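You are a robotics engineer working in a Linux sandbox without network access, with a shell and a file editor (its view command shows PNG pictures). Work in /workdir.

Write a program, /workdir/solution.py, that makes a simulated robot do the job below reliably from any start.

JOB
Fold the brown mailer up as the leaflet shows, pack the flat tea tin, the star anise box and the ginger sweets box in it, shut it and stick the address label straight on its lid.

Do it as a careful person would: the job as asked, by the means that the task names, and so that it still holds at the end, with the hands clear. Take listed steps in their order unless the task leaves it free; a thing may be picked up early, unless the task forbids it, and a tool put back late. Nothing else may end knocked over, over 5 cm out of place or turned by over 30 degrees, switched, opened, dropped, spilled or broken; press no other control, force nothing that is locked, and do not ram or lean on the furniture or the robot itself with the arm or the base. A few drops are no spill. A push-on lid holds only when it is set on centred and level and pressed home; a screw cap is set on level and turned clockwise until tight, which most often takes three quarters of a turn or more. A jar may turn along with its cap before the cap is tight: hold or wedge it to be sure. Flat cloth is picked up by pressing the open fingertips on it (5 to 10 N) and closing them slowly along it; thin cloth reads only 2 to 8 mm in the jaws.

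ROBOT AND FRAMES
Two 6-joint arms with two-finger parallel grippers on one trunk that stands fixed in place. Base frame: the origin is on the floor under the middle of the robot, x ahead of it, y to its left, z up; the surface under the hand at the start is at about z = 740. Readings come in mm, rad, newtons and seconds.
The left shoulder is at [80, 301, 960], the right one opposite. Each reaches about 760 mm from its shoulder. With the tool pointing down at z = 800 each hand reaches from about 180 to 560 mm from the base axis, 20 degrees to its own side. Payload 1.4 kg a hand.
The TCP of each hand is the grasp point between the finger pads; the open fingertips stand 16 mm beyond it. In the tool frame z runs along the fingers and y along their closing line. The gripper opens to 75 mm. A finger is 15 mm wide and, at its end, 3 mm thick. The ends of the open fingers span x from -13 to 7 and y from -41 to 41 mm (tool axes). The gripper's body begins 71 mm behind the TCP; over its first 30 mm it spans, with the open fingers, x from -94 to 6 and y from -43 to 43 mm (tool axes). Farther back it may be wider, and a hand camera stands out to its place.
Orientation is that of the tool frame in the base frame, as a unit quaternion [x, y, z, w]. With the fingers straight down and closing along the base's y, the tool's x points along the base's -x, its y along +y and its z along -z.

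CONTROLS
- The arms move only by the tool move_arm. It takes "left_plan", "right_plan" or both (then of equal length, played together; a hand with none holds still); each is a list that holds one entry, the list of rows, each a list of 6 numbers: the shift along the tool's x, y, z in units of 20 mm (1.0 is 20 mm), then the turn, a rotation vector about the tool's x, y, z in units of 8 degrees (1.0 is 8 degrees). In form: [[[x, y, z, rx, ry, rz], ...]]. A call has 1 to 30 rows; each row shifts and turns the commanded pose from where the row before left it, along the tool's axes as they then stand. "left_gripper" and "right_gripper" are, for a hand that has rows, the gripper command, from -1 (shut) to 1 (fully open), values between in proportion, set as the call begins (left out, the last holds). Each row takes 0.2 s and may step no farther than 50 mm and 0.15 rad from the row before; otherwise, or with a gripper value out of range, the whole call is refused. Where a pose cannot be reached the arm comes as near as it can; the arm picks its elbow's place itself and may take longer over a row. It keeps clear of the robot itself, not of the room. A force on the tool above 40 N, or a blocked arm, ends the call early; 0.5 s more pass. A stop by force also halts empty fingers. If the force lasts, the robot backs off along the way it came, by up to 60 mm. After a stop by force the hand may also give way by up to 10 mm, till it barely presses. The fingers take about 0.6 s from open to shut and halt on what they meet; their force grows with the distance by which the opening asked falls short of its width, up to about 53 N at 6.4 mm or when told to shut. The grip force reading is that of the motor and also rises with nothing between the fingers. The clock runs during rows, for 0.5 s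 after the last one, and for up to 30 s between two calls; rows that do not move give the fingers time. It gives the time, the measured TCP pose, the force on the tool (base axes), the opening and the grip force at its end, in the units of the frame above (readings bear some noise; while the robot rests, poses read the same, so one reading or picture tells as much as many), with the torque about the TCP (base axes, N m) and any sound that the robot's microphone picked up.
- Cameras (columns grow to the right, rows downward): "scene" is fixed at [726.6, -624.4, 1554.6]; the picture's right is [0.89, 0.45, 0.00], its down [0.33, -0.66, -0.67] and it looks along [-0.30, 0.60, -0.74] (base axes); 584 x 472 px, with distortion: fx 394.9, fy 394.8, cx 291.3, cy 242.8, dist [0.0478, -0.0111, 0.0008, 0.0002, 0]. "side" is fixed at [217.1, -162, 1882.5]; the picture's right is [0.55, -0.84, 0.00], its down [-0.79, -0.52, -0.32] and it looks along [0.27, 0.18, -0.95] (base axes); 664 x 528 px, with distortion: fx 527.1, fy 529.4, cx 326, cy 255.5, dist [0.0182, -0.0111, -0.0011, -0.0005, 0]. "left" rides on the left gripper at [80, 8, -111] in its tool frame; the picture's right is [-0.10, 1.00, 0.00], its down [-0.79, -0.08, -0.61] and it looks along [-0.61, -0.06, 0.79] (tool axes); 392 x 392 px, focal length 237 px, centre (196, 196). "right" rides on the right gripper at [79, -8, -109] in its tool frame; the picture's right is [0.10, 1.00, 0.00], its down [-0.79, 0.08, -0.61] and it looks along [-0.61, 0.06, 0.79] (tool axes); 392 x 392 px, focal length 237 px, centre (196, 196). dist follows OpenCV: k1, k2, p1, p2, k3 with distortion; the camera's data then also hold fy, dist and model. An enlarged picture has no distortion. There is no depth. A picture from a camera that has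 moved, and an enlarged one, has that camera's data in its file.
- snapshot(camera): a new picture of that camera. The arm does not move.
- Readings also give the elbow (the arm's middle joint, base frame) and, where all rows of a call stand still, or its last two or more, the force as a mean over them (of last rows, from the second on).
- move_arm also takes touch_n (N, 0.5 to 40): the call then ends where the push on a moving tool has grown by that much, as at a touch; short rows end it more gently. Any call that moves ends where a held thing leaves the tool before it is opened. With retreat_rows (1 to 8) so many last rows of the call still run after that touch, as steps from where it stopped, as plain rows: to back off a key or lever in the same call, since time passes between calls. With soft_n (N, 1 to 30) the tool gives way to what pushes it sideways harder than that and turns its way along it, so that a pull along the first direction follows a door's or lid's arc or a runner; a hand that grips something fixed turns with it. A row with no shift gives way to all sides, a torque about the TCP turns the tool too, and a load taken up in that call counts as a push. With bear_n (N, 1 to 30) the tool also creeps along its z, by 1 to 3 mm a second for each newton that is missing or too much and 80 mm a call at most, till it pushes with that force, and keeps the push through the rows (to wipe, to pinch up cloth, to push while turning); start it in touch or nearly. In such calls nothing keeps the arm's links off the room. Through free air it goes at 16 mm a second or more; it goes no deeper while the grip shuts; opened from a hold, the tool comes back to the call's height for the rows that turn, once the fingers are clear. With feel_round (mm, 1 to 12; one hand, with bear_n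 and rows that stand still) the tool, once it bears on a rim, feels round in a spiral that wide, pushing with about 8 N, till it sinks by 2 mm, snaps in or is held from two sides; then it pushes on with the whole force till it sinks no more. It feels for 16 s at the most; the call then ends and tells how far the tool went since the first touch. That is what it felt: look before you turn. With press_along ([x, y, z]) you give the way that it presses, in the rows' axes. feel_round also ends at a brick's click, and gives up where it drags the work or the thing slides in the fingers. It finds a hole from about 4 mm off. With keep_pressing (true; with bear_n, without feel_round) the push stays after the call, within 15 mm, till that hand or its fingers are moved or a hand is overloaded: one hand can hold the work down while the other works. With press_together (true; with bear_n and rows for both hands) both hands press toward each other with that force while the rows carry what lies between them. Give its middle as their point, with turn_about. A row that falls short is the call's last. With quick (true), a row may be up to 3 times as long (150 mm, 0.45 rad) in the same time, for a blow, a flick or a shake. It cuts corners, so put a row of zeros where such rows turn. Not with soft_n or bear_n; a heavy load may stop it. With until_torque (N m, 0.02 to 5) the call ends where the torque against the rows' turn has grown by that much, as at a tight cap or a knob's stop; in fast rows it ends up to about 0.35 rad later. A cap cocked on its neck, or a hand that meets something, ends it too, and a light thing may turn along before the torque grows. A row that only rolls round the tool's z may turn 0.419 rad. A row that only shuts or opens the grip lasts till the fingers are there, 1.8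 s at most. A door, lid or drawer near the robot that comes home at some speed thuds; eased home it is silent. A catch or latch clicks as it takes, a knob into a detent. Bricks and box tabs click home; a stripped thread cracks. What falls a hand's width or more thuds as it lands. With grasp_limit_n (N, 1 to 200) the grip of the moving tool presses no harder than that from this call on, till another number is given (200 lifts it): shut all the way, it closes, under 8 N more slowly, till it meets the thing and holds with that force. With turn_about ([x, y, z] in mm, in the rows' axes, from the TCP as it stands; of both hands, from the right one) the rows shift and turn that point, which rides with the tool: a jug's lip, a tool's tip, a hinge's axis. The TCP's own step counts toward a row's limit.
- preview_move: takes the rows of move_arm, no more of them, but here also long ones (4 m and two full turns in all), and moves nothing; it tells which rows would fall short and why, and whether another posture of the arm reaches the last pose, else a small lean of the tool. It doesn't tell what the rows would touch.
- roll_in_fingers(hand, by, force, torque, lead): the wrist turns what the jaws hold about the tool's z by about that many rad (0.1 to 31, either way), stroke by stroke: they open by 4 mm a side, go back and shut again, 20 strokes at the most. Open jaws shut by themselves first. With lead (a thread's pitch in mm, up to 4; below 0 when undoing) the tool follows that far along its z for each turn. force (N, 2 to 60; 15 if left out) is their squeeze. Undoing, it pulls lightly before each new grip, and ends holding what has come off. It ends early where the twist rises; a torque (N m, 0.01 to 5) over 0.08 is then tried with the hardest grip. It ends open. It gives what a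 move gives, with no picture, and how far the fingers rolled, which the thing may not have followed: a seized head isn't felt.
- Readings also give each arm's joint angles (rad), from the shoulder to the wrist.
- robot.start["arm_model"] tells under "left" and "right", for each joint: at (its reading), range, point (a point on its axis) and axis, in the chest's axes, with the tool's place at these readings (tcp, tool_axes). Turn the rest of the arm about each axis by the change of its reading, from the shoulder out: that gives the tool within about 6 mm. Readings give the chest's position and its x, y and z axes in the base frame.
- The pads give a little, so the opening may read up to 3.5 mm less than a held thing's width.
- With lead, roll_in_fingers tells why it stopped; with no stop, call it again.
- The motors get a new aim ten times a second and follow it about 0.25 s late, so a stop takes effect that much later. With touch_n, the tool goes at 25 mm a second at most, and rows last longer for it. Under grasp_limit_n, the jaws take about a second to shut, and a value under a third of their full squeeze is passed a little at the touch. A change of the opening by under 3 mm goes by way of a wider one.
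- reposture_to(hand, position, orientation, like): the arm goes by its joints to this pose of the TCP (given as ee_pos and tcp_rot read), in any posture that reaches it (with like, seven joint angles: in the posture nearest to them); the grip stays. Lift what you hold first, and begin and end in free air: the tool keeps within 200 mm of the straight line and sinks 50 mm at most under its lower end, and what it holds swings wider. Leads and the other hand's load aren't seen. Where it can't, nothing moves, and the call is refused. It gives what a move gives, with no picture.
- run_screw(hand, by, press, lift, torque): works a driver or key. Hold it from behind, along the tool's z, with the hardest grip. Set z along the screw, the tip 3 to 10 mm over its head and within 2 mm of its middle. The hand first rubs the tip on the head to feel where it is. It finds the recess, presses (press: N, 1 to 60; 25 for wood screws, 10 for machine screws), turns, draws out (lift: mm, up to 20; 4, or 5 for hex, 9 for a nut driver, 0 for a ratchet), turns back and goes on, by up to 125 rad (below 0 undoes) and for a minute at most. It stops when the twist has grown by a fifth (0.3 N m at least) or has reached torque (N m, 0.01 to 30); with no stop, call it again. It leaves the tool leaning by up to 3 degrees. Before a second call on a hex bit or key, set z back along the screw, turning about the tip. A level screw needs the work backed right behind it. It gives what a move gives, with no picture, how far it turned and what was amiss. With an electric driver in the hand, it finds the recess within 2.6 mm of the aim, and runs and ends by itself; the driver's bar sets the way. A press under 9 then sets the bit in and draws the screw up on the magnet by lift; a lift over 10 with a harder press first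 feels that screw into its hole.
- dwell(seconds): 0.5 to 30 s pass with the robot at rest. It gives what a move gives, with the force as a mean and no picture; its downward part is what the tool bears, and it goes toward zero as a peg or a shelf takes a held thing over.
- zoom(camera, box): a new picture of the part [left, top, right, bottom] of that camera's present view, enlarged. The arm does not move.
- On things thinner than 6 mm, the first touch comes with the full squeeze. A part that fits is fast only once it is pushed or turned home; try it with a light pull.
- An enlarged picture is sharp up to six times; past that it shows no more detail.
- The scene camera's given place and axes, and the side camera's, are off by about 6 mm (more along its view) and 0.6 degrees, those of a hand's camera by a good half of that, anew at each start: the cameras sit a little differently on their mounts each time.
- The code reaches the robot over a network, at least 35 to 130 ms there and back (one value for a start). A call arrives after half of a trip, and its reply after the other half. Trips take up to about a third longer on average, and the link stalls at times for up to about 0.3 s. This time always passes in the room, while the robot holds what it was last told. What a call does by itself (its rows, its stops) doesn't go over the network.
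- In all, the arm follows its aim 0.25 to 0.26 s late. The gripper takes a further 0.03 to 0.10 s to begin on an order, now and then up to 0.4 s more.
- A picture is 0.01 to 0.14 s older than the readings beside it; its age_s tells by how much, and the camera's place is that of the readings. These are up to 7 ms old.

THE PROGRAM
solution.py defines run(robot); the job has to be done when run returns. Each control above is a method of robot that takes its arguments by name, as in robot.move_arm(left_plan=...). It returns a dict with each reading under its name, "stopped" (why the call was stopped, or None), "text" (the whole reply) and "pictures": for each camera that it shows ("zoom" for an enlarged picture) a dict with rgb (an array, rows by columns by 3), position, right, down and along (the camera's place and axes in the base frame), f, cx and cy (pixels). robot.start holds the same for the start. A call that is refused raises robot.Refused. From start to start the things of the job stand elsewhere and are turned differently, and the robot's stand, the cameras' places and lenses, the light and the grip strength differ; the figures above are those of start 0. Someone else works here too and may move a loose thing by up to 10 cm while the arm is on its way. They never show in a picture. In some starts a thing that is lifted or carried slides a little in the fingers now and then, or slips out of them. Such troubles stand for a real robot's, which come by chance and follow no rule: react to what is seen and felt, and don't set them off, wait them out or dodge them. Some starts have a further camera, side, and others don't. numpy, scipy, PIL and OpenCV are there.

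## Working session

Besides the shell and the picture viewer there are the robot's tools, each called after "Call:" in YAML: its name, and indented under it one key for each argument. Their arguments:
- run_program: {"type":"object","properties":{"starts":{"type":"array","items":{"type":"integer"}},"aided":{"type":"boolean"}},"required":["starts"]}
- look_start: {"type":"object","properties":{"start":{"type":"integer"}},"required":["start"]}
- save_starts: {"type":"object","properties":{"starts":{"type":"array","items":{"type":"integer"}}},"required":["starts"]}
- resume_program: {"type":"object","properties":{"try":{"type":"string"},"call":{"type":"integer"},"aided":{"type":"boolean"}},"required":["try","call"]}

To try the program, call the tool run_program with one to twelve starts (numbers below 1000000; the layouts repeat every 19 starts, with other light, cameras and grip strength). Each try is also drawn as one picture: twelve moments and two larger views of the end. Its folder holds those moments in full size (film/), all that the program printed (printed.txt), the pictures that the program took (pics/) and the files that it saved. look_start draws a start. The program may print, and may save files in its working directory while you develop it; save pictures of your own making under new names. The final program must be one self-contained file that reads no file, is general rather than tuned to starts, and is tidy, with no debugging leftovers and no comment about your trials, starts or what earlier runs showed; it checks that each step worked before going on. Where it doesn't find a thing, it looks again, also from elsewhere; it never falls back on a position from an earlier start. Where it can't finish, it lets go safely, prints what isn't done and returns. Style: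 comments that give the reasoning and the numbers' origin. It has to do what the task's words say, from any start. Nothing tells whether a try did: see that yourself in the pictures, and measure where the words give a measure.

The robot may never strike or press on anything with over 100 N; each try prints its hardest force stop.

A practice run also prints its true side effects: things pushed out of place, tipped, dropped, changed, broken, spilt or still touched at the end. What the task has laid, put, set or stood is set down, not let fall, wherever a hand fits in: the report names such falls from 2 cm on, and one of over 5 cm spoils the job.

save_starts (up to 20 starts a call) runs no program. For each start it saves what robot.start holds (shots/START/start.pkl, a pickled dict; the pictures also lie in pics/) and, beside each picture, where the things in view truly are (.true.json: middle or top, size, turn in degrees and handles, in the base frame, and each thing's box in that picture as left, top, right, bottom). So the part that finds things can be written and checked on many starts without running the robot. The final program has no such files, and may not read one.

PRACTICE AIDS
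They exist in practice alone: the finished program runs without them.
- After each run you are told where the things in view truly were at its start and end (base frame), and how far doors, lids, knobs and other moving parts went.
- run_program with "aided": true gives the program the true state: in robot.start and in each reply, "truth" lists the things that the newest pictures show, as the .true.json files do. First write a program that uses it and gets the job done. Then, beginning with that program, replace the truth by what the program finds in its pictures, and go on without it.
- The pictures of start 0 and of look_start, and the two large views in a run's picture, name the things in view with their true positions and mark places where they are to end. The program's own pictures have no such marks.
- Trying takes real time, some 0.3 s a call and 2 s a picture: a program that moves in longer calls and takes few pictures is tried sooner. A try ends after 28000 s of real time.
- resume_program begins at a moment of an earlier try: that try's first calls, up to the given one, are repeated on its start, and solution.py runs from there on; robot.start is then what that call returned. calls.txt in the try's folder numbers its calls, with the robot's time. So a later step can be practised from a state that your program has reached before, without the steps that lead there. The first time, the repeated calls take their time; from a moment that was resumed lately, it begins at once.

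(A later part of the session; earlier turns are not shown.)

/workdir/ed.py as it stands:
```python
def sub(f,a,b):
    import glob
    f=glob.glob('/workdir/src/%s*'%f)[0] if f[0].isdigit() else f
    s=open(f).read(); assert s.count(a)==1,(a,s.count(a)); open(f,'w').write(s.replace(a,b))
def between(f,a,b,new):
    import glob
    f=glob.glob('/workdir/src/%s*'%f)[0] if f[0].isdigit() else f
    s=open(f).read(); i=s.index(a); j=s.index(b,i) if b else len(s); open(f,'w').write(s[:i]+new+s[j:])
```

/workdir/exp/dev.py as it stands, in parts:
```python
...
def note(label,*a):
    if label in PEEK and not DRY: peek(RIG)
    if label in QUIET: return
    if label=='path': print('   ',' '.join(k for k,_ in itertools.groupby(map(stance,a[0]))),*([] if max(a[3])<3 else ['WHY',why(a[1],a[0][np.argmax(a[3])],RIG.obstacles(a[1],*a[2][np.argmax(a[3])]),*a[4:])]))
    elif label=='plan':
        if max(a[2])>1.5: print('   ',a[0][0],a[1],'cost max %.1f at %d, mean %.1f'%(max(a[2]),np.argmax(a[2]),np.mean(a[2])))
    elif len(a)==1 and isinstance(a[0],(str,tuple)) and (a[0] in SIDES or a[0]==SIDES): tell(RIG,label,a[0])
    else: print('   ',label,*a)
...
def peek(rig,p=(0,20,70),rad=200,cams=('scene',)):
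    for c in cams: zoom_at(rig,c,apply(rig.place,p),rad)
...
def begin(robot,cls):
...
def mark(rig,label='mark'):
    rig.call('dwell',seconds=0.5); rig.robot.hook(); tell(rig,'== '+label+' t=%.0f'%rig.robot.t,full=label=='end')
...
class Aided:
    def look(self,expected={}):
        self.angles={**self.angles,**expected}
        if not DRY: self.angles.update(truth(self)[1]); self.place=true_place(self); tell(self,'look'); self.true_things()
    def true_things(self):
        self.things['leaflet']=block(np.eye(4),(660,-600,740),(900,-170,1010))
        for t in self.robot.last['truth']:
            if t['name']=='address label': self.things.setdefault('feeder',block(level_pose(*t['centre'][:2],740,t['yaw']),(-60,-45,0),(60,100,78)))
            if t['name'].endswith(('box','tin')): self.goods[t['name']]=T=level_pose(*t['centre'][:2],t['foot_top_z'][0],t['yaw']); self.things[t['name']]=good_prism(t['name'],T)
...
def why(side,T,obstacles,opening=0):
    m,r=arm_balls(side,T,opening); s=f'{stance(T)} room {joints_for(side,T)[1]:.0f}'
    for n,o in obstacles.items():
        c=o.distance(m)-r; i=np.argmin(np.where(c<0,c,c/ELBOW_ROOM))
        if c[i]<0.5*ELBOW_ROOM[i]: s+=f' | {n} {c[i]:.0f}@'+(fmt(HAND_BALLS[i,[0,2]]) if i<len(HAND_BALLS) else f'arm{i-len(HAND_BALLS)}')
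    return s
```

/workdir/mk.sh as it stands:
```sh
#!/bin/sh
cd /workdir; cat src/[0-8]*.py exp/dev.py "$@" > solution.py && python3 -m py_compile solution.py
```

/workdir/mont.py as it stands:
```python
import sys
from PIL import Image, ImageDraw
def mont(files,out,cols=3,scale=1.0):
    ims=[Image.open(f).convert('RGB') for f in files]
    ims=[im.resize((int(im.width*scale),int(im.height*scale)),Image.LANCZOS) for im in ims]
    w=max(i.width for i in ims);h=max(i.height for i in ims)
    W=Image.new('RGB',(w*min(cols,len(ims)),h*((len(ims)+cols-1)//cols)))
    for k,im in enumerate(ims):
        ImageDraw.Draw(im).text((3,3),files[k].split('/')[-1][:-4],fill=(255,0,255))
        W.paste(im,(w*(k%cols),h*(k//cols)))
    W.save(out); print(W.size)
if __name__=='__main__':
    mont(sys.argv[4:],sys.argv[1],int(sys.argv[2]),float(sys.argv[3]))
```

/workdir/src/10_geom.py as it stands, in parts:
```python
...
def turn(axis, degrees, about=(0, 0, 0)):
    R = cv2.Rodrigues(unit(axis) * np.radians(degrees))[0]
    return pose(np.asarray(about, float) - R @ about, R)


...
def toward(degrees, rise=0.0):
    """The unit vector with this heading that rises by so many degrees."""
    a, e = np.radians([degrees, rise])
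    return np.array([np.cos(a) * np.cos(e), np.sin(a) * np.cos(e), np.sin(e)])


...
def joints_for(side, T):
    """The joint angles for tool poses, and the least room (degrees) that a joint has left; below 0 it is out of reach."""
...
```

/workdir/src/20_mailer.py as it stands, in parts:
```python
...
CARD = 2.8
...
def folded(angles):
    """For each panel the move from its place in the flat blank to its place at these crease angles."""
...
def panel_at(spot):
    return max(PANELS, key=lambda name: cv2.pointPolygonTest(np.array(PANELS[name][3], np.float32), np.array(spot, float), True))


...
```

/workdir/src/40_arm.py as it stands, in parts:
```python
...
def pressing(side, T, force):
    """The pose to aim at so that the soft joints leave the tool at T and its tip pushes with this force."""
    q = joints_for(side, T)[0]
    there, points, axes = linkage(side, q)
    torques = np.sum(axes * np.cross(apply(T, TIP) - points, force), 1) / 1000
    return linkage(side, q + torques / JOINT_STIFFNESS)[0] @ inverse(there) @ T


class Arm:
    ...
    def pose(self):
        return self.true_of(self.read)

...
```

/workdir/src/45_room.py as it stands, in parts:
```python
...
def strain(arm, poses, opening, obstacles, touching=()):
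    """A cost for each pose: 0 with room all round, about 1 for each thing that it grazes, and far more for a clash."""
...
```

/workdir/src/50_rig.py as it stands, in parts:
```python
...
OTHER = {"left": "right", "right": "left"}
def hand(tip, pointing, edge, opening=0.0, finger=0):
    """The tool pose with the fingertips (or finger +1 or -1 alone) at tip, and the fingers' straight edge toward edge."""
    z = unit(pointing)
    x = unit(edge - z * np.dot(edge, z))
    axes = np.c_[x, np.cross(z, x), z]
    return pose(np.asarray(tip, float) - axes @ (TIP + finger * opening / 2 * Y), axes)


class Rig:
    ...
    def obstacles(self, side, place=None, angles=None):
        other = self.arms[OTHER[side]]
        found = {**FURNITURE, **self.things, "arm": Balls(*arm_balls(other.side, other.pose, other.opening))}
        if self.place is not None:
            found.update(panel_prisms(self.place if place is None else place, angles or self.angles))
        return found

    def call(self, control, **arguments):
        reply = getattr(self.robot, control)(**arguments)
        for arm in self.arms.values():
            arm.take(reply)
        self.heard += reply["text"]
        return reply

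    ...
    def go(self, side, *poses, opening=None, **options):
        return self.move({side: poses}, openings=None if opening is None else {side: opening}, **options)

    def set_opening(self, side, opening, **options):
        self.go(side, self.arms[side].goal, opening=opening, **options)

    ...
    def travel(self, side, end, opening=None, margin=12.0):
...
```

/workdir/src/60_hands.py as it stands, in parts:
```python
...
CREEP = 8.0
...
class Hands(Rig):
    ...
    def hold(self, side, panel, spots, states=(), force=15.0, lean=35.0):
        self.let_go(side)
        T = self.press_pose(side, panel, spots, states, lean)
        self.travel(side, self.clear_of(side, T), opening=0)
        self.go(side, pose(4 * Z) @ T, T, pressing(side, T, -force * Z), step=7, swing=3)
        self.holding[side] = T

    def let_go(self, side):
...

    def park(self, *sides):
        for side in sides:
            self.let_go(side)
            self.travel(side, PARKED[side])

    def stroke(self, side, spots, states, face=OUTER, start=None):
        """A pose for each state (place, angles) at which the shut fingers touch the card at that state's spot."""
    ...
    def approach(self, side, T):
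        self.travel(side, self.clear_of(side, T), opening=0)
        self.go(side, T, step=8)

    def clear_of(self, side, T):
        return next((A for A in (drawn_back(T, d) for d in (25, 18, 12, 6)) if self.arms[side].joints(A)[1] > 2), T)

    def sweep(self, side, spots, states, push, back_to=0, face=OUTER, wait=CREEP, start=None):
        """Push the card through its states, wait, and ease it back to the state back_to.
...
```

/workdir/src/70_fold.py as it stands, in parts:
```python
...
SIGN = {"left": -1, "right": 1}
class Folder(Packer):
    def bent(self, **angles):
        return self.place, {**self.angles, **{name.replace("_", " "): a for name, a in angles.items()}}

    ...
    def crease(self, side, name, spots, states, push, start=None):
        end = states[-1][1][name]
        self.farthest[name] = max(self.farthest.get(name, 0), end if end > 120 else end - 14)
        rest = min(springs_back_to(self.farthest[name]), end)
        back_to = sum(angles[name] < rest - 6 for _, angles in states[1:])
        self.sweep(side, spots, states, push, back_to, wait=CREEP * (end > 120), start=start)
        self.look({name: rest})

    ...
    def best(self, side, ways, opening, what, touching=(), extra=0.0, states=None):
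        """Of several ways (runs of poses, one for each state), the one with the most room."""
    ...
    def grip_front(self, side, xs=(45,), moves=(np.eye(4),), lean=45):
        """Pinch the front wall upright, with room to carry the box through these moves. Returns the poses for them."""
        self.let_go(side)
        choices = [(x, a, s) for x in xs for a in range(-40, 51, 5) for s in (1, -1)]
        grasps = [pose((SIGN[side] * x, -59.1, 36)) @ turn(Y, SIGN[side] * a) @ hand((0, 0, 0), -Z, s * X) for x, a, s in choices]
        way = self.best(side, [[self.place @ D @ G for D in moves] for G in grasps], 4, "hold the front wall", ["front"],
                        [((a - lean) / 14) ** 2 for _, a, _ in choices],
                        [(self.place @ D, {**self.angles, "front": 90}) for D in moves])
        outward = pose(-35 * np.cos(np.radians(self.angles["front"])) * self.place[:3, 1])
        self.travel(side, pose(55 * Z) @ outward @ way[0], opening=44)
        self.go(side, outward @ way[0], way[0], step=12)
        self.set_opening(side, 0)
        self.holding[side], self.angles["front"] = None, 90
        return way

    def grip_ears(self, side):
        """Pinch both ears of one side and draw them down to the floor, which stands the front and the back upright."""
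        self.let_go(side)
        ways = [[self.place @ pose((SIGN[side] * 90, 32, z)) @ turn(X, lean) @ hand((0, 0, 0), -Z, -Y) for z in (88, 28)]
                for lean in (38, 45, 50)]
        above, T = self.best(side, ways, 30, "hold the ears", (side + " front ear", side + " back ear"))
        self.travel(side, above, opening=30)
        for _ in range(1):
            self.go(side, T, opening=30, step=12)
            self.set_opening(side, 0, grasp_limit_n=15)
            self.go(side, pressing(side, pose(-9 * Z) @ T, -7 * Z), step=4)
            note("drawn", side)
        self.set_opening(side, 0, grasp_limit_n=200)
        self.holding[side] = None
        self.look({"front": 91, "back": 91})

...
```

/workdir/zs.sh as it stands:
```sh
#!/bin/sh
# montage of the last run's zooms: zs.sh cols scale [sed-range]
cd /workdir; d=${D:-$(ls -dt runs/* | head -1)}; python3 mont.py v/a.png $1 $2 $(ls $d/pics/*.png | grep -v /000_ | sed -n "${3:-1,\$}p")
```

Call:
resume_program:
  try: "037_start5"
  call: 306
  aided: true

```text
start 5: the program ran to its end; ended at 849 s after 27 calls; force stops 0; side effects: none; picture: runs/038_start5/film.png
truly, at the start (base frame, mm): brown mailer middle [351.0, 77.0, 741.0], turned -101.0 degrees; flat tea tin middle [357.0, 367.0, 748.0], turned 117.0 degrees; brown mailer inside top [355.0, 76.0, 743.0], turned -101.0 degrees; star anise box middle [500.0, 462.0, 748.0], turned 99.0 degrees; ginger sweets box middle [573.0, 297.0, 748.0], turned -51.0 degrees; address label middle [387.0, -320.0, 815.0], turned -79.0 degrees; brown mailer right front ear middle [238.0, -20.0, 741.0], turned to -0.0 degrees (shut 90.0, open 0.0); brown mailer left inner wall middle [390.0, 276.0, 741.0], turned to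 0.0 degrees (shut 90.0, open 0.0); brown mailer right outer wall middle [327.0, -49.0, 741.0], turned to -0.0 degrees (shut 90.0, open 0.0); brown mailer right wall top middle [319.0, -86.0, 741.0], turned to 0.0 degrees (shut 90.0, open 0.0); brown mailer left wall top middle [383.0, 239.0, 741.0], turned to 0.0 degrees (shut 90.0, open 0.0); brown mailer front wall middle [259.0, 94.0, 741.0], turned to 0.0 degrees (shut 90.0, open 0.0); brown mailer right inner wall middle [312.0, -123.0, 741.0], turned to 0.0 degrees (shut 90.0, open 0.0); brown mailer left outer wall middle [375.0, 202.0, 741.0], turned to -0.0 degrees (shut 90.0, open 0.0); brown mailer left front ear middle [283.0, 208.0, 741.0], turned to -0.0 degrees (shut 90.0, open 0.0); brown mailer right back ear middle [419.0, -55.0, 741.0], turned to 0.0 degrees (shut 90.0, open 0.0)
truly, at the end (base frame, mm): brown mailer middle [409.0, 99.0, 741.0], turned -88.0 degrees; flat tea tin middle [409.0, 100.0, 767.0], turned 92.0 degrees; brown mailer inside top [413.0, 99.0, 743.0], turned -88.0 degrees; star anise box middle [409.0, 129.0, 751.0], turned 92.0 degrees; ginger sweets box middle [410.0, 70.0, 751.0], turned -88.0 degrees; address label middle [387.0, -320.0, 815.0], turned -79.0 degrees; label feeder middle [425.0, -313.0, 777.0], turned -79.0 degrees; brown mailer left front ear middle [372.0, 188.0, 776.0], turned to 89.5 degrees (shut 90.0, open 0.0); brown mailer left wall top middle [407.0, 189.0, 811.0], turned to 80.0 degrees (shut 90.0, open 0.0); brown mailer left lid wing middle [463.0, 208.0, 868.0], turned to 0.0 degrees (shut 90.0, open 0.0); brown mailer left outer wall middle [406.0, 192.0, 776.0], turned to 89.7 degrees (shut 90.0, open 0.0); brown mailer left inner wall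 middle [407.0, 185.0, 778.0], turned to 99.3 degrees (shut 90.0, open 0.0); brown mailer front wall middle [348.0, 97.0, 776.0], turned to 85.9 degrees (shut 90.0, open 0.0); brown mailer tuck flap middle [462.0, 100.0, 956.0], turned to -1.1 degrees (shut 90.0, open 0.0); brown mailer lid middle [466.0, 100.0, 868.0], turned to 4.3 degrees (shut 90.0, open 0.0)
truly, parts that move: brown mailer right front ear turns from 90 (shut) to 0 (open) degrees: -0 at the start, -0 to 91.1 on the way, 89.5 at the end; brown mailer left inner wall turns from 90 (shut) to 0 (open) degrees: 0 at the start, 0 to 100.2 on the way, 99.3 at the end; brown mailer right outer wall turns from 90 (shut) to 0 (open) degrees: -0 at the start, -0 to 90.4 on the way, 89.7 at the end; brown mailer right wall top turns from 90 (shut) to 0 (open) degrees: 0 at the start, 0 to 98 on the way, 80.2 at the end; brown mailer left wall top turns from 90 (shut) to 0 (open) degrees: 0 at the start, 0 to 80.9 on the way, 80 at the end; brown mailer front wall turns from 90 (shut) to 0 (open) degrees: 0 at the start, 0 to 85.9 on the way, 85.9 at the end; brown mailer right inner wall turns from 90 (shut) to 0 (open) degrees: 0 at the start, 0 to 104.4 on the way, 99.1 at the end; brown mailer left outer wall turns from 90 (shut) to 0 (open) degrees: -0 at the start, -0 to 90.3 on the way, 89.7 at the end
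#306 look: box 409,99,741 y-88
    l take the ginger sweets box cost max 2.3 at 0, mean 2.3
    grasp (33, -5, 0)
#309 gripped: |l tip -462,23,9 err 0,-0,1 F -0,-1,0 op 47.7
#313 set: |l tip 28,-1,11 err -1,-1,1 F 0,-1,1 op 54.7
#314 look:
ginger sweets box [28.8 -0.2  3. ] 0.14521843334580445
    l take the star anise box cost max 2.8 at 0, mean 2.8
    grasp (33, 0, 180)
#317 gripped: |l tip -389,180,7 err -0,-1,2 F -1,4,2 op 44.9
#321 set: |l tip -31,-2,7 err -1,-2,0 F -2,-1,2 op 52.9
#322 look:
star anise box [-30.2   0.7   3. ] -179.7907849343844
    grasp (33, 0, 180)
#325 gripped: |l tip -270,-45,7 err -0,-1,2 F -1,-1,1 op 51.7
#329 set: |l tip -0,-1,24 err -0,-1,1 F -1,-1,1 op 58.7
#330 look:
flat tea tin [-1.2 -0.1 19. ] -179.80519896763147
#333 == end t=849: box 409,99,741 y-88 back=89 flap=-1 front=86 LBear=90 LFear=90 Lliner=99 Lrim=80 Lwall=90 lid=4 RBear=90 RFear=90 Rliner=99 Rrim=80 Rwall=90 Rwing=-1
```

```bash
cd /workdir && python3 - <<'E'
from ed import *
between('60','        self.holding[side] = T\n','    def park','''        self.holding[side] = 0, [0 * Z, 4 * Z, (self.clear_of(side, T) - T)[:3, 3]]

    def let_go(self, side):
        """Undo a hold, which is noted as the opening that frees it and the shifts that lead away from it."""
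        if side in self.holding:
            T, (opening, shifts) = self.arms[side].pose, self.holding.pop(side)
            if opening:
                self.go(side, T, opening=opening, grasp_limit_n=200)
            self.go(side, *pose(shifts) @ T, step=14)

''')
sub('70','self.holding[side], self.angles["front"] = None, 90','self.holding[side], self.angles["front"] = (22, [50 * Z]), 90')
s=open('src/70_fold.py').read().replace('self.holding[side] = None','self.holding[side] = 22, [50 * Z]'); open('src/70_fold.py','w').write(s)
E
cat > src/75_lid.py <<'E'


# ---------------------------------------------------------------- shutting the lid

class Closer(Folder):
    def pinch(self, side, spots, opening, depth, wish, touching=()):
        """Grip the card at one of these spots, the fingers pointing as near to wish as there is room for."""
        self.let_go(side)
        panel = panel_at(spots[0])
        frame = self.place @ folded(self.angles)[panel]
        grasps = np.array([frame @ hand((*spot, CARD / 2), toward(a), toward(a + flip))
                           for spot in spots for a in range(0, 360, 6) for flip in (90, -90)])
        grasps = grasps[grasps[:, :3, 2] @ wish > 0.5]
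        before, T = self.best(side, [(T @ pose(-depth * Z), T) for T in grasps], opening, "grip the " + panel, (panel, *touching),
                              12 * (1 - grasps[:, :3, 2] @ wish))
        self.travel(side, before, opening=opening)
        self.go(side, T, step=12)
        self.set_opening(side, 0)
        self.holding[side] = opening, [(before - T)[:3, 3]]

    def slanting(self, side, dip):
        """The direction that comes down on the box from one side."""
        return self.place[:3, :3] @ toward(90 + 90 * SIGN[side], -dip)

    def push_flap(self, side):
        s = SIGN[side]
        self.pinch(OTHER[side], [(-s * 112, y) for y in (195, 205)], 30, 50, self.slanting(OTHER[side], 35))
        states = [self.bent(flap=a) for a in np.linspace(self.angles.get("flap", 0), 135, 12)]
        self.sweep(side, [(s * 50, 294)], states, (6, 8), back_to=5, wait=0)
        self.look({"flap": 65})

    def squeeze_flap(self, side):
        s, lid = SIGN[side], self.place @ folded(self.angles)["lid"]
        stages = [(a, 48 * np.sin(np.radians(a)) + 3, 242.8 + 48 * np.cos(np.radians(a)))
                  for a in (self.angles["flap"] - 15, 80, 100, 120, 135)]
        choices = [(x, lean, flip) for x in (35, 50) for lean in (20, 30, 40, 50) for flip in (1, -1)]
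        ways = [[lid @ hand((s * x, y, max(out, 44) - 26), toward(-90 - s * lean), flip * X) for _, out, y in stages]
                for x, lean, flip in choices]
        way = self.best(side, ways, 52, "squeeze the flap", ("flap", "lid"), [((c[1] - 40) / 20) ** 2 for c in choices],
                        [self.bent(flap=max(a, self.angles["flap"])) for a, _, _ in stages])
        self.travel(side, pose(20 * Z) @ way[0], opening=52)
        self.go(side, way[0])
        for T in way[1:]:
            self.go(side, pressing(side, T, -6 * Z), step=8)
            note("flap", side)
        for opening in (38, 28, 0):
            T = pose(-lid[:3, 2] * (26 - max(opening, 12) / 2 - 6)) @ way[-1]
            self.go(side, T, opening=opening, step=5)
            note("flap", side)
        self.holding[side] = 60, [20 * lid[:3, 2], 20 * lid[:3, 2] + 60 * Z]
        self.look({"flap": 170})

    def push_wing(self, side, end):
        wing = side + " wing"
        states = [self.bent(**{wing: a}) for a in np.linspace(self.angles.get(wing, 0), end, 12)]
        self.crease(side, wing, [(SIGN[side] * 134, 185)], states, (3.5, 4.5))
E
cat > exp/a.py <<'E'
class J(Aided,Closer): pass
def run(robot):
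    rig=begin(robot,J); rig.look(); QUIET.update(['under']); PEEK.add('swept')
    rig.push_flap('left'); mark(rig,'pushed')
    rig.squeeze_flap('left'); peek(rig,(0,40,150)); mark(rig,'squeezed')
    rig.let_go('right'); rig.look()
    rig.push_wing('right',138)
    mark(rig,'end')
E
./mk.sh exp/a.py && python3 dry.py 38:5 333 2>&1 | tail -19
```

```text
    91/36/176
    -65/66/-150
    -83/60/-173
    83/10/180
dry ok: 27 calls, 54 s, cpu 6
```

```bash
cd /workdir && python3 - <<'E'
from ed import *
sub('75','max(out, 44) - 26)','out - 29)')
sub('75','ways, 52,','ways, 58,')
sub('75','opening=52)','opening=58)')
sub('75','''            T = pose(-lid[:3, 2] * (26 - max(opening, 12) / 2 - 6)) @ way[-1]
''','''            T = pose(lid[:3, 2] * (max(opening, 14) / 2 - 2 - (stages[-1][1] - 29))) @ way[-1]
''')
E
./mk.sh exp/a.py && python3 dry.py 38:5 333 2>&1 | tail -19
```

```text
    91/36/176
    -65/66/-150
    -84/50/-175
    83/10/180
dry ok: 27 calls, 54 s, cpu 6
```

Call:
resume_program:
  try: "038_start5"
  call: 333
  aided: true

```text
start 5: the program ran to its end; ended at 913 s after 30 calls; force stops 0; side effects: parcel lid is still touched; parcel flap is still touched; picture: runs/039_start5/film.png
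truly, at the start (base frame, mm): brown mailer middle [351.0, 77.0, 741.0], turned -101.0 degrees; flat tea tin middle [357.0, 367.0, 748.0], turned 117.0 degrees; brown mailer inside top [355.0, 76.0, 743.0], turned -101.0 degrees; star anise box middle [500.0, 462.0, 748.0], turned 99.0 degrees; ginger sweets box middle [573.0, 297.0, 748.0], turned -51.0 degrees; address label middle [387.0, -320.0, 815.0], turned -79.0 degrees; brown mailer right front ear middle [238.0, -20.0, 741.0], turned to -0.0 degrees (shut 90.0, open 0.0); brown mailer left inner wall middle [390.0, 276.0, 741.0], turned to 0.0 degrees (shut 90.0, open 0.0); brown mailer right outer wall middle [327.0, -49.0, 741.0], turned to -0.0 degrees (shut 90.0, open 0.0); brown mailer right wall top middle [319.0, -86.0, 741.0], turned to 0.0 degrees (shut 90.0, open 0.0); brown mailer left wall top middle [383.0, 239.0, 741.0], turned to 0.0 degrees (shut 90.0, open 0.0); brown mailer front wall middle [259.0, 94.0, 741.0], turned to 0.0 degrees (shut 90.0, open 0.0); brown mailer right inner wall middle [312.0, -123.0, 741.0], turned to 0.0 degrees (shut 90.0, open 0.0); brown mailer left outer wall middle [375.0, 202.0, 741.0], turned to -0.0 degrees (shut 90.0, open 0.0); brown mailer left front ear middle [283.0, 208.0, 741.0], turned to -0.0 degrees (shut 90.0, open 0.0); brown mailer right back ear middle [419.0, -55.0, 741.0], turned to 0.0 degrees (shut 90.0, open 0.0)
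truly, at the end (base frame, mm): brown mailer middle [386.0, 81.0, 742.0], turned -67.0 degrees; flat tea tin middle [385.0, 85.0, 768.0], turned 110.0 degrees; brown mailer inside top [389.0, 82.0, 744.0], turned -67.0 degrees; star anise box middle [375.0, 112.0, 752.0], turned 111.0 degrees; ginger sweets box middle [396.0, 56.0, 752.0], turned -69.0 degrees; address label middle [387.0, -320.0, 815.0], turned -79.0 degrees; brown mailer tuck flap middle [427.0, 100.0, 894.0], turned to 172.0 degrees (shut 90.0, open 0.0); brown mailer lid middle [434.0, 102.0, 869.0], turned to 7.7 degrees (shut 90.0, open 0.0); brown mailer right lid wing middle [448.0, 8.0, 867.0], turned to 66.9 degrees (shut 90.0, open 0.0); brown mailer left lid wing middle [392.0, 201.0, 868.0], turned to 0.2 degrees (shut 90.0, open 0.0); brown mailer right wall top middle [420.0, -2.0, 813.0], turned to 80.3 degrees (shut 90.0, open 0.0); brown mailer left wall top middle [350.0, 164.0, 811.0], turned to 80.1 degrees (shut 90.0, open 0.0); brown mailer right outer wall middle [422.0, -5.0, 778.0], turned to 89.7 degrees (shut 90.0, open 0.0); brown mailer right inner wall middle [419.0, 1.0, 779.0], turned to 99.0 degrees (shut 90.0, open 0.0); brown mailer right front ear middle [388.0, -16.0, 778.0], turned to 89.5 degrees (shut 90.0, open 0.0); brown mailer back wall middle [440.0, 104.0, 777.0], turned to 89.0 degrees (shut 90.0, open 0.0)
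truly, parts that move: brown mailer right front ear turns from 90 (shut) to 0 (open) degrees: -0 at the start, -0 to 89.5 on the way, 89.5 at the end; brown mailer left inner wall turns from 90 (shut) to 0 (open) degrees: 0 at the start, 0 to 99.3 on the way, 99.3 at the end; brown mailer right outer wall turns from 90 (shut) to 0 (open) degrees: -0 at the start, -0 to 89.7 on the way, 89.7 at the end; brown mailer right wall top turns from 90 (shut) to 0 (open) degrees: 0 at the start, 0 to 80.3 on the way, 80.3 at the end; brown mailer left wall top turns from 90 (shut) to 0 (open) degrees: 0 at the start, 0 to 80.1 on the way, 80.1 at the end; brown mailer front wall turns from 90 (shut) to 0 (open) degrees: 0 at the start, 0 to 85.9 on the way, 85.9 at the end; brown mailer right inner wall turns from 90 (shut) to 0 (open) degrees: 0 at the start, 0 to 99.1 on the way, 99 at the end; brown mailer left outer wall turns from 90 (shut) to 0 (open) degrees: -0 at the start, -0 to 89.7 on the way, 89.7 at the end
#333 look: box 409,99,741 y-88
    90/36/176
    -65/66/-150
#340 swept: box 391,85,742 y-74 flap=35 Rwing=12 |l tip -48,38,160 err 3,7,8 F -2,1,13
#341 look: box 381,76,742 y-67 flap=15 Rwing=19
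#342 == pushed t=873:
    -63/50/-175
#345 flap: flap=80 |l tip -31,49,196 err 12,20,12 F 1,6,5 op 57.7
#346 flap: flap=106 |l tip -34,39,176 err 9,10,9 F -1,1,4 op 58.0
#347 flap: flap=120 |l tip -40,33,155 err 3,-4,3 F 0,-2,3 op 58.1
#348 flap: box 387,84,742 y-73 Rwing=13 |l tip -40,43,146 err 3,-1,3 F -0,-4,2 op 58.4
  #349 stopped in row 3 (left hand): the held thing left the tool; the commanded pose is now the measured one
#350 flap: box 381,76,742 y-68 flap=138 Rwing=18 |l tip -37,40,148 err 0,-1,-0 F -2,-1,0 op 37.9
#351 flap: box 381,75,742 y-67 flap=147 Rwing=20 |l tip -38,43,149 err -3,-2,-2 F 0,-1,1 op 28.3
#352 flap: box 380,73,742 y-66 flap=172 |l tip -38,50,150 err -3,-2,-1 F 0,-0,-0 op 7.1
#352 look:
#354 == squeezed t=888: box 380,74,742 y-66
#356 look: lid=5 Rwing=8
    86/21/-165
#360 swept: box 390,89,742 y-66 lid=9 Rwing=114 |r tip 55,22,122 err 11,-0,-8 F 10,-8,2
#362 look: box 386,81,743 y-67 tilt1 Rwing=67
#363 == end t=913: box 386,81,742 y-67 tilt1 back=89 flap=172 front=86 LBear=90 LFear=90 Lliner=99 Lrim=80 Lwall=90 lid=8 RBear=90 RFear=90 Rliner=99 Rrim=80 Rwall=90 Rwing=67
```

```bash
cd /workdir && python3 - <<'E'
from ed import *
sub('75','[(-s * 112, y) for y in (195, 205)], 30, 50, self.slanting(OTHER[side], 35))','[(-s * 62, y) for y in (212, 222)], 30, 85, self.slanting(OTHER[side], 30),\n                   ("flap", OTHER[side] + " wing"))')
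sub('75','[(s * 50, 294)]','[(s * 25, 294)]')
sub('75','for x in (35, 50) for lean','for x in (0, 15) for lean')
between('75','        self.holding[side] = 60',None,'''        self.call("dwell", seconds=20)
        self.holding[side] = 70, [25 * lid[:3, 2], 36 * lid[:3, 2] + 30 * Z, 36 * lid[:3, 2] + 60 * Z]
        self.let_go(side)
        self.look({"flap": 105})

    def push_wing(self, side, end, gives=0.0):
        wing = side + " wing"
        states = [self.bent()] + [self.bent(**{wing: a, "lid": self.angles["lid"] + gives * np.cos(np.radians(a))})
                                  for a in np.linspace(self.angles.get(wing, 0) + 10, end, 11)]
        self.crease(side, wing, [(SIGN[side] * 132, 188)], states, (3.5, 4.5))

    def shut_lid(self, side):
        states = [self.bent(lid=a) for a in np.linspace(self.angles["lid"], 90, 12)]
        path = self.stroke(side, 12 * [(SIGN[side] * 10, 226)], states)
        aims = [pressing(side, T, 4 * (place @ folded(angles)["lid"])[:3, 2]) for T, (place, angles) in zip(path, states)]
        self.approach(side, path[0])
        for k in range(1, 12):
            self.go(side, aims[k], step=8, swing=5)
            note("lid", side)
            if k == 4:
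                note("swept", side)
                self.let_go(OTHER[side])
        for force in (8, 14):
            self.go(side, pressing(side, path[-1], -force * Z), step=4)
            note("swept", side)
        self.call("dwell", seconds=CREEP)
        self.go(side, path[-1], pose(70 * Z) @ path[-1])
        self.look({"lid": 90})
''')
E
cat > exp/a.py <<'E'
class J(Aided,Closer): pass
def run(robot):
    rig=begin(robot,J); rig.look(); QUIET.update(['under']); PEEK.add('swept')
    rig.push_flap('left'); mark(rig,'pushed')
    rig.push_wing('left',138); rig.park('right'); rig.look()
    rig.grip_front('left',(70,),lean=40); rig.holding['left']=22,[-70*rig.arms['left'].pose[:3,2]]
    rig.look(); mark(rig,'held')
    rig.push_wing('right',138,7); mark(rig,'wings')
    rig.squeeze_flap('right'); peek(rig,(0,40,150)); mark(rig,'squeezed')
    rig.shut_lid('right'); peek(rig)
    mark(rig,'end')
E
./mk.sh exp/a.py && python3 dry.py 38:5 333 2>&1 | tail -19
```

```text
    90/30/176
    -65/66/-150
    -90/43/-15 -94/32/-15
    92/60/0 WHY 92/60/0 room 27 | front -7@-80,-80 | flap -3@arm1
    l hold the front wall cost max 14.1 at 0, mean 14.1
Traceback (most recent call last):
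  File "/workdir/dry.py", line 31, in <module>
    t0=time.time(); m=Mock(); run(m); print('dry ok: %d calls, %.0f s, cpu %.0f'%(m.n-n,m.t-t,time.time()-t0))
                              ~~~^^^
  File "<string>", line 1359, in run
  File "<string>", line 1043, in grip_front
  File "<string>", line 1035, in best
  File "<string>", line 764, in checked
Trouble: the left hand has no room to hold the front wall
```

```bash
cd /workdir && cat > exp/t.py <<'E'
class J(Aided,Closer): pass
def run(robot):
    rig=begin(robot,J); rig.true_things()
    for a in(15,30,45,55):
      for s in(1,-1):
        T=rig.place@pose((-70, -59.1, 36)) @ turn(Y, -a) @ hand((0, 0, 0), -Z, s * X)
        o=rig.obstacles('left',*rig.bent(front=90,flap=65,left_wing=83))
        print(a,s,strain(rig.arms['left'],T[None],4,o,['front']),why('left',T,o),np.degrees(joints_for('left',T)[0]))
E
./mk.sh exp/t.py && python3 dry.py 38:5 333 2>&1 | tail -19
```

```text
15 1 [65.8] -88/75/-0 room 18 | front -2@4,14 | left front ear -6@-8,-16 | left wall -4@-18,-16 | left rim -5@-13,-28 | left liner -6@-8,-16 [ -8.3  22.1 130.7  24.5 -14.8 100.5]
15 -1 [25.7] -88/75/180 room 52 | front -2@4,14 | flap -18@arm0 | left rim 3@-1,-28 | left liner 2@-1,-28 [-24.4  21.9 123.4  27.9 -13.4 -63. ]
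30 1 [78.9] -88/60/-0 room 25 | front -2@4,14 | left front ear -5@-13,2 | left wall -6@-8,-16 | left rim -7@-1,-28 | left liner -7@1,-16 [ -0.4  27.4 132.5  18.8 -30.   92.6]
30 -1 [38.3] -88/60/180 room 45 | front -2@-3,14 | flap -3@arm0 | left front ear -2@1,-16 | left wall -2@-1,-28 | left rim -5@-1,-28 | left liner -6@1,-16 [-16.   19.4 129.7  20.9 -28.4 -69.7]
45 1 [56.3] -88/45/-0 room 33 | front -2@4,14 | left front ear -6@-5,-6 | left wall -7@1,-16 | left rim 3@-1,-28 | left liner -4@2,-6 [  5.7  36.5 130.8  16.5 -44.9  84.5]
45 -1 [55.1] -88/45/180 room 41 | front -2@1,14 | left front ear -6@1,-16 | left wall -6@1,-16 | left rim -3@-13,-28 | left liner -6@-8,-16 [ -7.4  21.3 133.2  16.4 -44.3 -77.1]
55 1 [53.2] -88/35/-0 room 34 | table -3@-80,-54 | front -2@4,14 | left front ear -5@-13,2 | left wall -4@-5,-6 | left liner -5@2,-6 [  8.6  44.  127.8  17.7 -54.4  78.3]
55 -1 [67.7] -88/35/180 room 33 | front -2@1,14 | left front ear -7@-8,-16 | left wall -5@1,-16 | left rim -4@-18,-16 | left liner -5@-18,-16 [ -2.1  25.3 133.6  15.6 -54.8 -83.3]
dry ok: 0 calls, 0 s, cpu 0
```

```bash
cd /workdir && sed -i "s/rig.grip_front('left',(70,),lean=40); /a=rig.angles['lid']; rig.angles.update(lid=30,flap=105); rig.grip_front('left',(30,45),lean=45); rig.angles.update(lid=a,flap=65); /" exp/a.py && ./mk.sh exp/a.py && python3 dry.py 38:5 333 2>&1 | tail -19
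```

```text
    90/30/176
    -65/66/-150
    -90/43/-15 -94/32/-15
    -88/55/180 WHY -88/55/180 room 45 | front -0@-3,14 | flap -14@-32,-80 | left wing -5@-8,-80
    l hold the front wall cost max 43.6 at 0, mean 43.6
Traceback (most recent call last):
  File "/workdir/dry.py", line 31, in <module>
    t0=time.time(); m=Mock(); run(m); print('dry ok: %d calls, %.0f s, cpu %.0f'%(m.n-n,m.t-t,time.time()-t0))
                              ~~~^^^
  File "<string>", line 1359, in run
  File "<string>", line 1043, in grip_front
  File "<string>", line 1035, in best
  File "<string>", line 764, in checked
Trouble: the left hand has no room to hold the front wall
```

```bash
cd /workdir && python3 - <<'E'
from ed import *
between('75','    def squeeze_flap','    def push_wing','''    def squeeze_flap(self, side):
        s, lid = SIGN[side], self.angles["lid"]
        # Each stage: the lid's and the flap's angle, the opening, and where the inner fingertip is against the lid.
        stages = [(lid, max(a, self.angles["flap"]), 58, 48 * np.sin(np.radians(a)) + 3, 243 + 48 * np.cos(np.radians(a)))
                  for a in (self.angles["flap"] - 15, 80, 100, 120, 135)]
        stages += [(lid, 140, 38, 36, 209), (lid, 150, 28, 26, 209), (lid, 172, 0, 4, 209)]
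        stages += [(a, 172, 0, 4, 209) for a in (25, 45, 62, 45, 30)]
        stages += [(30, 125, 62, 56, 209), (30, 105, 75, 71, 212), (30, 105, 75, 71, 262)]
        states = [self.bent(lid=a, flap=b) for a, b, *_ in stages]
        choices = [(x, lean, flip) for x in (0, 15) for lean in (20, 30, 40, 50) for flip in (1, -1)]
        ways = [[self.place @ folded(angles)["lid"] @ hand((s * x, y, out - opening / 2), toward(-90 - s * lean), flip * X)
                 for (_, angles), (_, _, opening, out, y) in zip(states, stages)] for x, lean, flip in choices]
        way = self.best(side, ways, 58, "squeeze the flap", ("flap", "lid"), [((c[1] - 30) / 20) ** 2 for c in choices], states)
        self.travel(side, pose(20 * Z) @ way[0], opening=58)
        self.go(side, way[0])
        for T in way[1:5]:
            self.go(side, pressing(side, T, -6 * Z), step=8)
            note("flap", side)
        for T, stage in zip(way[5:], stages[5:]):
            self.go(side, T, opening=stage[2], step=8, swing=5) or self.go(side, T, opening=stage[2])
            note("flap", side)
            if stage[0] == 62:
                self.call("dwell", seconds=15)
                note("swept", side)
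        self.look({"lid": 30, "flap": 105})

''')
sub('75','''            if k == 4:
                note("swept", side)
                self.let_go(OTHER[side])
''','''            if k == 5:
                note("swept", side)
''')
E
cat > exp/a.py <<'E'
class J(Aided,Closer): pass
def run(robot):
    rig=begin(robot,J); rig.look(); QUIET.update(['under']); PEEK.add('swept')
    rig.push_flap('left'); mark(rig,'pushed')
    rig.push_wing('left',138); rig.park('right'); rig.look()
    rig.grip_front('left',(30,45),lean=45); rig.holding['left']=22,[-70*rig.arms['left'].pose[:3,2]]
    rig.look(); mark(rig,'held')
    rig.push_wing('right',138,7); rig.park('left'); rig.look(); mark(rig,'wings')
    rig.squeeze_flap('right'); peek(rig,(0,40,150)); mark(rig,'squeezed')
    rig.shut_lid('right'); peek(rig)
    mark(rig,'end')
E
./mk.sh exp/a.py && python3 dry.py 38:5 333 2>&1 | tail -19
```

```text
    90/30/176
    -65/66/-150
    -90/43/-15 -94/32/-15
    -88/40/180 WHY -88/40/180 room 40 | front -0@1,14 | flap 11@arm0 | left front ear 7@-5,-54 | left wall 9@-5,-54 | left rim 4@-5,-54 | left liner 4@-5,-54
    l hold the front wall cost max 6.5 at 0, mean 6.5
    86/21/-75 72/21/-75
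    88/50/175 66/44/145 52/33/124 46/22/110 52/33/124 62/42/139 WHY 62/42/139 room 64 | lid -5@-5,-6 | flap -3@-19,-6
    r squeeze the flap cost max 7.8 at 14, mean 0.6
    98/66/-30
dry ok: 70 calls, 165 s, cpu 10
```

Call:
resume_program:
  try: "038_start5"
  call: 333
  aided: true

```text
start 5: the program crashed; ended at 957 s after 34 calls; force stops 0; side effects: none; picture: runs/040_start5/film.png
truly, at the start (base frame, mm): brown mailer middle [351.0, 77.0, 741.0], turned -101.0 degrees; flat tea tin middle [357.0, 367.0, 748.0], turned 117.0 degrees; brown mailer inside top [355.0, 76.0, 743.0], turned -101.0 degrees; star anise box middle [500.0, 462.0, 748.0], turned 99.0 degrees; ginger sweets box middle [573.0, 297.0, 748.0], turned -51.0 degrees; address label middle [387.0, -320.0, 815.0], turned -79.0 degrees; brown mailer right front ear middle [238.0, -20.0, 741.0], turned to -0.0 degrees (shut 90.0, open 0.0); brown mailer left inner wall middle [390.0, 276.0, 741.0], turned to 0.0 degrees (shut 90.0, open 0.0); brown mailer right outer wall middle [327.0, -49.0, 741.0], turned to -0.0 degrees (shut 90.0, open 0.0); brown mailer right wall top middle [319.0, -86.0, 741.0], turned to 0.0 degrees (shut 90.0, open 0.0); brown mailer left wall top middle [383.0, 239.0, 741.0], turned to 0.0 degrees (shut 90.0, open 0.0); brown mailer front wall middle [259.0, 94.0, 741.0], turned to 0.0 degrees (shut 90.0, open 0.0); brown mailer right inner wall middle [312.0, -123.0, 741.0], turned to 0.0 degrees (shut 90.0, open 0.0); brown mailer left outer wall middle [375.0, 202.0, 741.0], turned to -0.0 degrees (shut 90.0, open 0.0); brown mailer left front ear middle [283.0, 208.0, 741.0], turned to -0.0 degrees (shut 90.0, open 0.0);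 brown mailer right back ear middle [419.0, -55.0, 741.0], turned to 0.0 degrees (shut 90.0, open 0.0)
truly, at the end (base frame, mm): brown mailer middle [400.0, 100.0, 741.0], turned -86.0 degrees; flat tea tin middle [397.0, 103.0, 767.0], turned 92.0 degrees; brown mailer inside top [404.0, 101.0, 743.0], turned -86.0 degrees; star anise box middle [398.0, 133.0, 751.0], turned 90.0 degrees; ginger sweets box middle [401.0, 74.0, 751.0], turned -90.0 degrees; address label middle [387.0, -320.0, 815.0], turned -79.0 degrees; brown mailer right lid wing middle [437.0, 18.0, 867.0], turned to 84.2 degrees (shut 90.0, open 0.0); brown mailer right wall top middle [406.0, 10.0, 811.0], turned to 80.3 degrees (shut 90.0, open 0.0); brown mailer right outer wall middle [406.0, 7.0, 776.0], turned to 89.7 degrees (shut 90.0, open 0.0); brown mailer right inner wall middle [405.0, 14.0, 778.0], turned to 99.0 degrees (shut 90.0, open 0.0); brown mailer lid middle [457.0, 104.0, 868.0], turned to 3.7 degrees (shut 90.0, open 0.0); brown mailer tuck flap middle [452.0, 104.0, 956.0], turned to 1.1 degrees (shut 90.0, open 0.0); brown mailer back wall middle [459.0, 104.0, 776.0], turned to 89.0 degrees (shut 90.0, open 0.0); brown mailer front wall middle [341.0, 97.0, 776.0], turned to 89.7 degrees (shut 90.0, open 0.0); brown mailer left wall top middle [394.0, 190.0, 811.0], turned to 80.1 degrees (shut 90.0, open 0.0); brown mailer left inner wall middle [394.0, 187.0, 778.0], turned to 99.2 degrees (shut 90.0, open 0.0)
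truly, parts that move: brown mailer right front ear turns from 90 (shut) to 0 (open) degrees: -0 at the start, -0 to -0 on the way, -0 at the end; brown mailer left inner wall turns from 90 (shut) to 0 (open) degrees: 0 at the start, 0 to 99.3 on the way, 99.2 at the end; brown mailer right outer wall turns from 90 (shut) to 0 (open) degrees: -0 at the start, -0 to 89.7 on the way, 89.7 at the end; brown mailer right wall top turns from 90 (shut) to 0 (open) degrees: 0 at the start, 0 to 80.3 on the way, 80.3 at the end; brown mailer left wall top turns from 90 (shut) to 0 (open) degrees: 0 at the start, 0 to 80.1 on the way, 80.1 at the end; brown mailer front wall turns from 90 (shut) to 0 (open) degrees: 0 at the start, 0 to 89.7 on the way, 89.7 at the end; brown mailer right inner wall turns from 90 (shut) to 0 (open) degrees: 0 at the start, 0 to 99.1 on the way, 99 at the end; brown mailer left outer wall turns from 90 (shut) to 0 (open) degrees: -0 at the start, -0 to 89.7 on the way, 89.7 at the end
#333 look: box 409,99,741 y-88
    90/30/176
    -65/66/-150
#340 swept: box 402,99,746 y-85 tilt4 flap=3 lid=10 |l tip -16,84,190 err 10,53,38 F -2,5,25
#341 look: box 380,104,744 y-83 tilt1 lid=1 Rwing=2
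#342 == pushed t=875: box 381,104,744 y-83 tilt1
    -86/21/-15
#347 swept: box 397,99,743 y-86 tilt1 flap=1 lid=3 |l tip -46,26,132 err 1,1,0 F -1,-3,1
#349 look: box 398,99,743 y-86 tilt1
#352 look: box 398,99,741 y-86
    -86/55/180
    l hold the front wall cost max 1.9 at 0, mean 1.9
#356 look: box 399,99,742 y-87 front=90 lid=4
#357 == held t=924:
    83/10/180
#361 swept: box 399,100,741 y-86 lid=-0 Rwing=142 |r tip 47,32,133 err 1,-2,-3 F 3,-4,1
#363 look: box 400,101,741 y-86 Rwing=84
#366 look: box 400,100,741 y-86 lid=4
#367 == wings t=957:
    91/40/176 75/36/150 63/28/128 57/18/113 63/28/128 71/34/144 WHY 71/34/144 room 58 | lid -5@-5,-6 | flap -3@-1,-28
    r squeeze the flap cost max 11.8 at 14, mean 1.0
Traceback (most recent call last):
  File "solution.py", line 1364, in run
    rig.squeeze_flap('right'); peek(rig,(0,40,150)); mark(rig,'squeezed')
    ~~~~~~~~~~~~~~~~^^^^^^^^^
  File "solution.py", line 1193, in squeeze_flap
    self.travel(side, pose(20 * Z) @ way[0], opening=58)
    ~~~~~~~~~~~^^^^^^^^^^^^^^^^^^^^^^^^^^^^^^^^^^^^^^^^^
  File "solution.py", line 661, in travel
    raise Trouble(f"the {side} hand can't reach {end[:3, 3].round()}")
<run_path>.Trouble: the right hand can't reach [ 491.   95. 1005.]
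```

```bash
cd /workdir && ./zs.sh 3 0.75
```

```text
(1314, 356)
```

View /workdir/v/a.png

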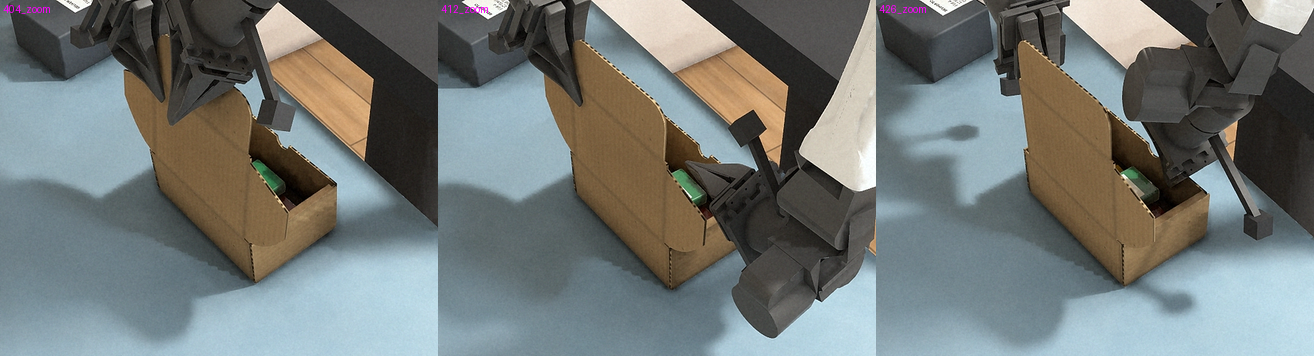

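```bash
cd /workdir && python3 - <<'E'
from ed import *
between('75','    def pinch','    def squeeze_flap','''    def bend_flap(self, side):
        """Pinch the flap and turn it forward, bearing down so that the box stays put."""
        s, rest = SIGN[side], self.angles.get("flap", 0)
        stages = [(rest, 312), *((a, 275) for a in np.linspace(rest, 100, 7)), (75, 275), (50, 275), (50, 312)]
        states = [self.bent(flap=a) for a, _ in stages]
        choices = [(x, lean, flip) for x in (0, 20) for lean in (30, 40, 50, 60) for flip in (1, -1)]
        ways = [[self.place @ folded(angles)["flap"] @ hand((s * x, y, CARD / 2), toward(-90 - s * lean), flip * X)
                 for (_, angles), (_, y) in zip(states, stages)] for x, lean, flip in choices]
        way = self.best(side, ways, 30, "bend the flap", ["flap"], [c[0] / 40 for c in choices], states)
        self.travel(side, way[0], opening=40)
        self.go(side, way[1], step=12)
        self.set_opening(side, 0)
        self.go(side, *(pressing(side, T, -6 * Z) for T in way[1:8]), step=8, swing=5)
        note("swept", side)
        self.go(side, *way[8:10], step=10)
        self.set_opening(side, 30)
        self.go(side, way[10])
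        self.look({"flap": 48})

''')
sub('75','''                  for a in (self.angles["flap"] - 15, 80, 100, 120, 135)]''','''                  for a in (self.angles["flap"] - 12, 80, 100, 120, 135)]''')
sub('75','''pose(20 * Z) @ way[0], opening=58)
        self.go(side, way[0])''','way[0], opening=58)')
sub('70','(22, [50 * Z]), 90','(22, [50 * Z - 20 * way[0][:3, 2]]), 90')
E
cat > exp/a.py <<'E'
class J(Aided,Closer): pass
def run(robot):
    rig=begin(robot,J); rig.look({'left wing':0}); QUIET.update(['under'])
    rig.grip_front('right',(30,45),lean=45); rig.look()
    rig.push_wing('left',138,7); rig.park('right'); rig.look(); mark(rig,'wings'); PEEK.add('swept')
    rig.bend_flap('left'); mark(rig,'bent')
    rig.squeeze_flap('left'); peek(rig,(0,40,150)); mark(rig,'squeezed')
    rig.shut_lid('left'); peek(rig)
    mark(rig,'end')
E
./mk.sh exp/a.py && python3 dry.py 40:5 367 2>&1 | tail -19
```

```text
    94/60/-180
    -90/43/-15 -94/32/-15
    -84/30/4 -75/28/23 -67/24/41 -62/17/57 -58/10/72 -57/2/87 -57/-6/101 -57/6/79 -62/18/57 WHY -57/-6/101 room -23 | lid 6@-52,-41 | left wing -9@-5,-54
    l bend the flap cost max 10000.0 at 7, mean 917.5
Traceback (most recent call last):
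  File "/workdir/dry.py", line 31, in <module>
    t0=time.time(); m=Mock(); run(m); print('dry ok: %d calls, %.0f s, cpu %.0f'%(m.n-n,m.t-t,time.time()-t0))
                              ~~~^^^
  File "<string>", line 1352, in run
  File "<string>", line 1161, in bend_flap
  File "<string>", line 1035, in best
  File "<string>", line 764, in checked
Trouble: the left hand has no room to bend the flap
```

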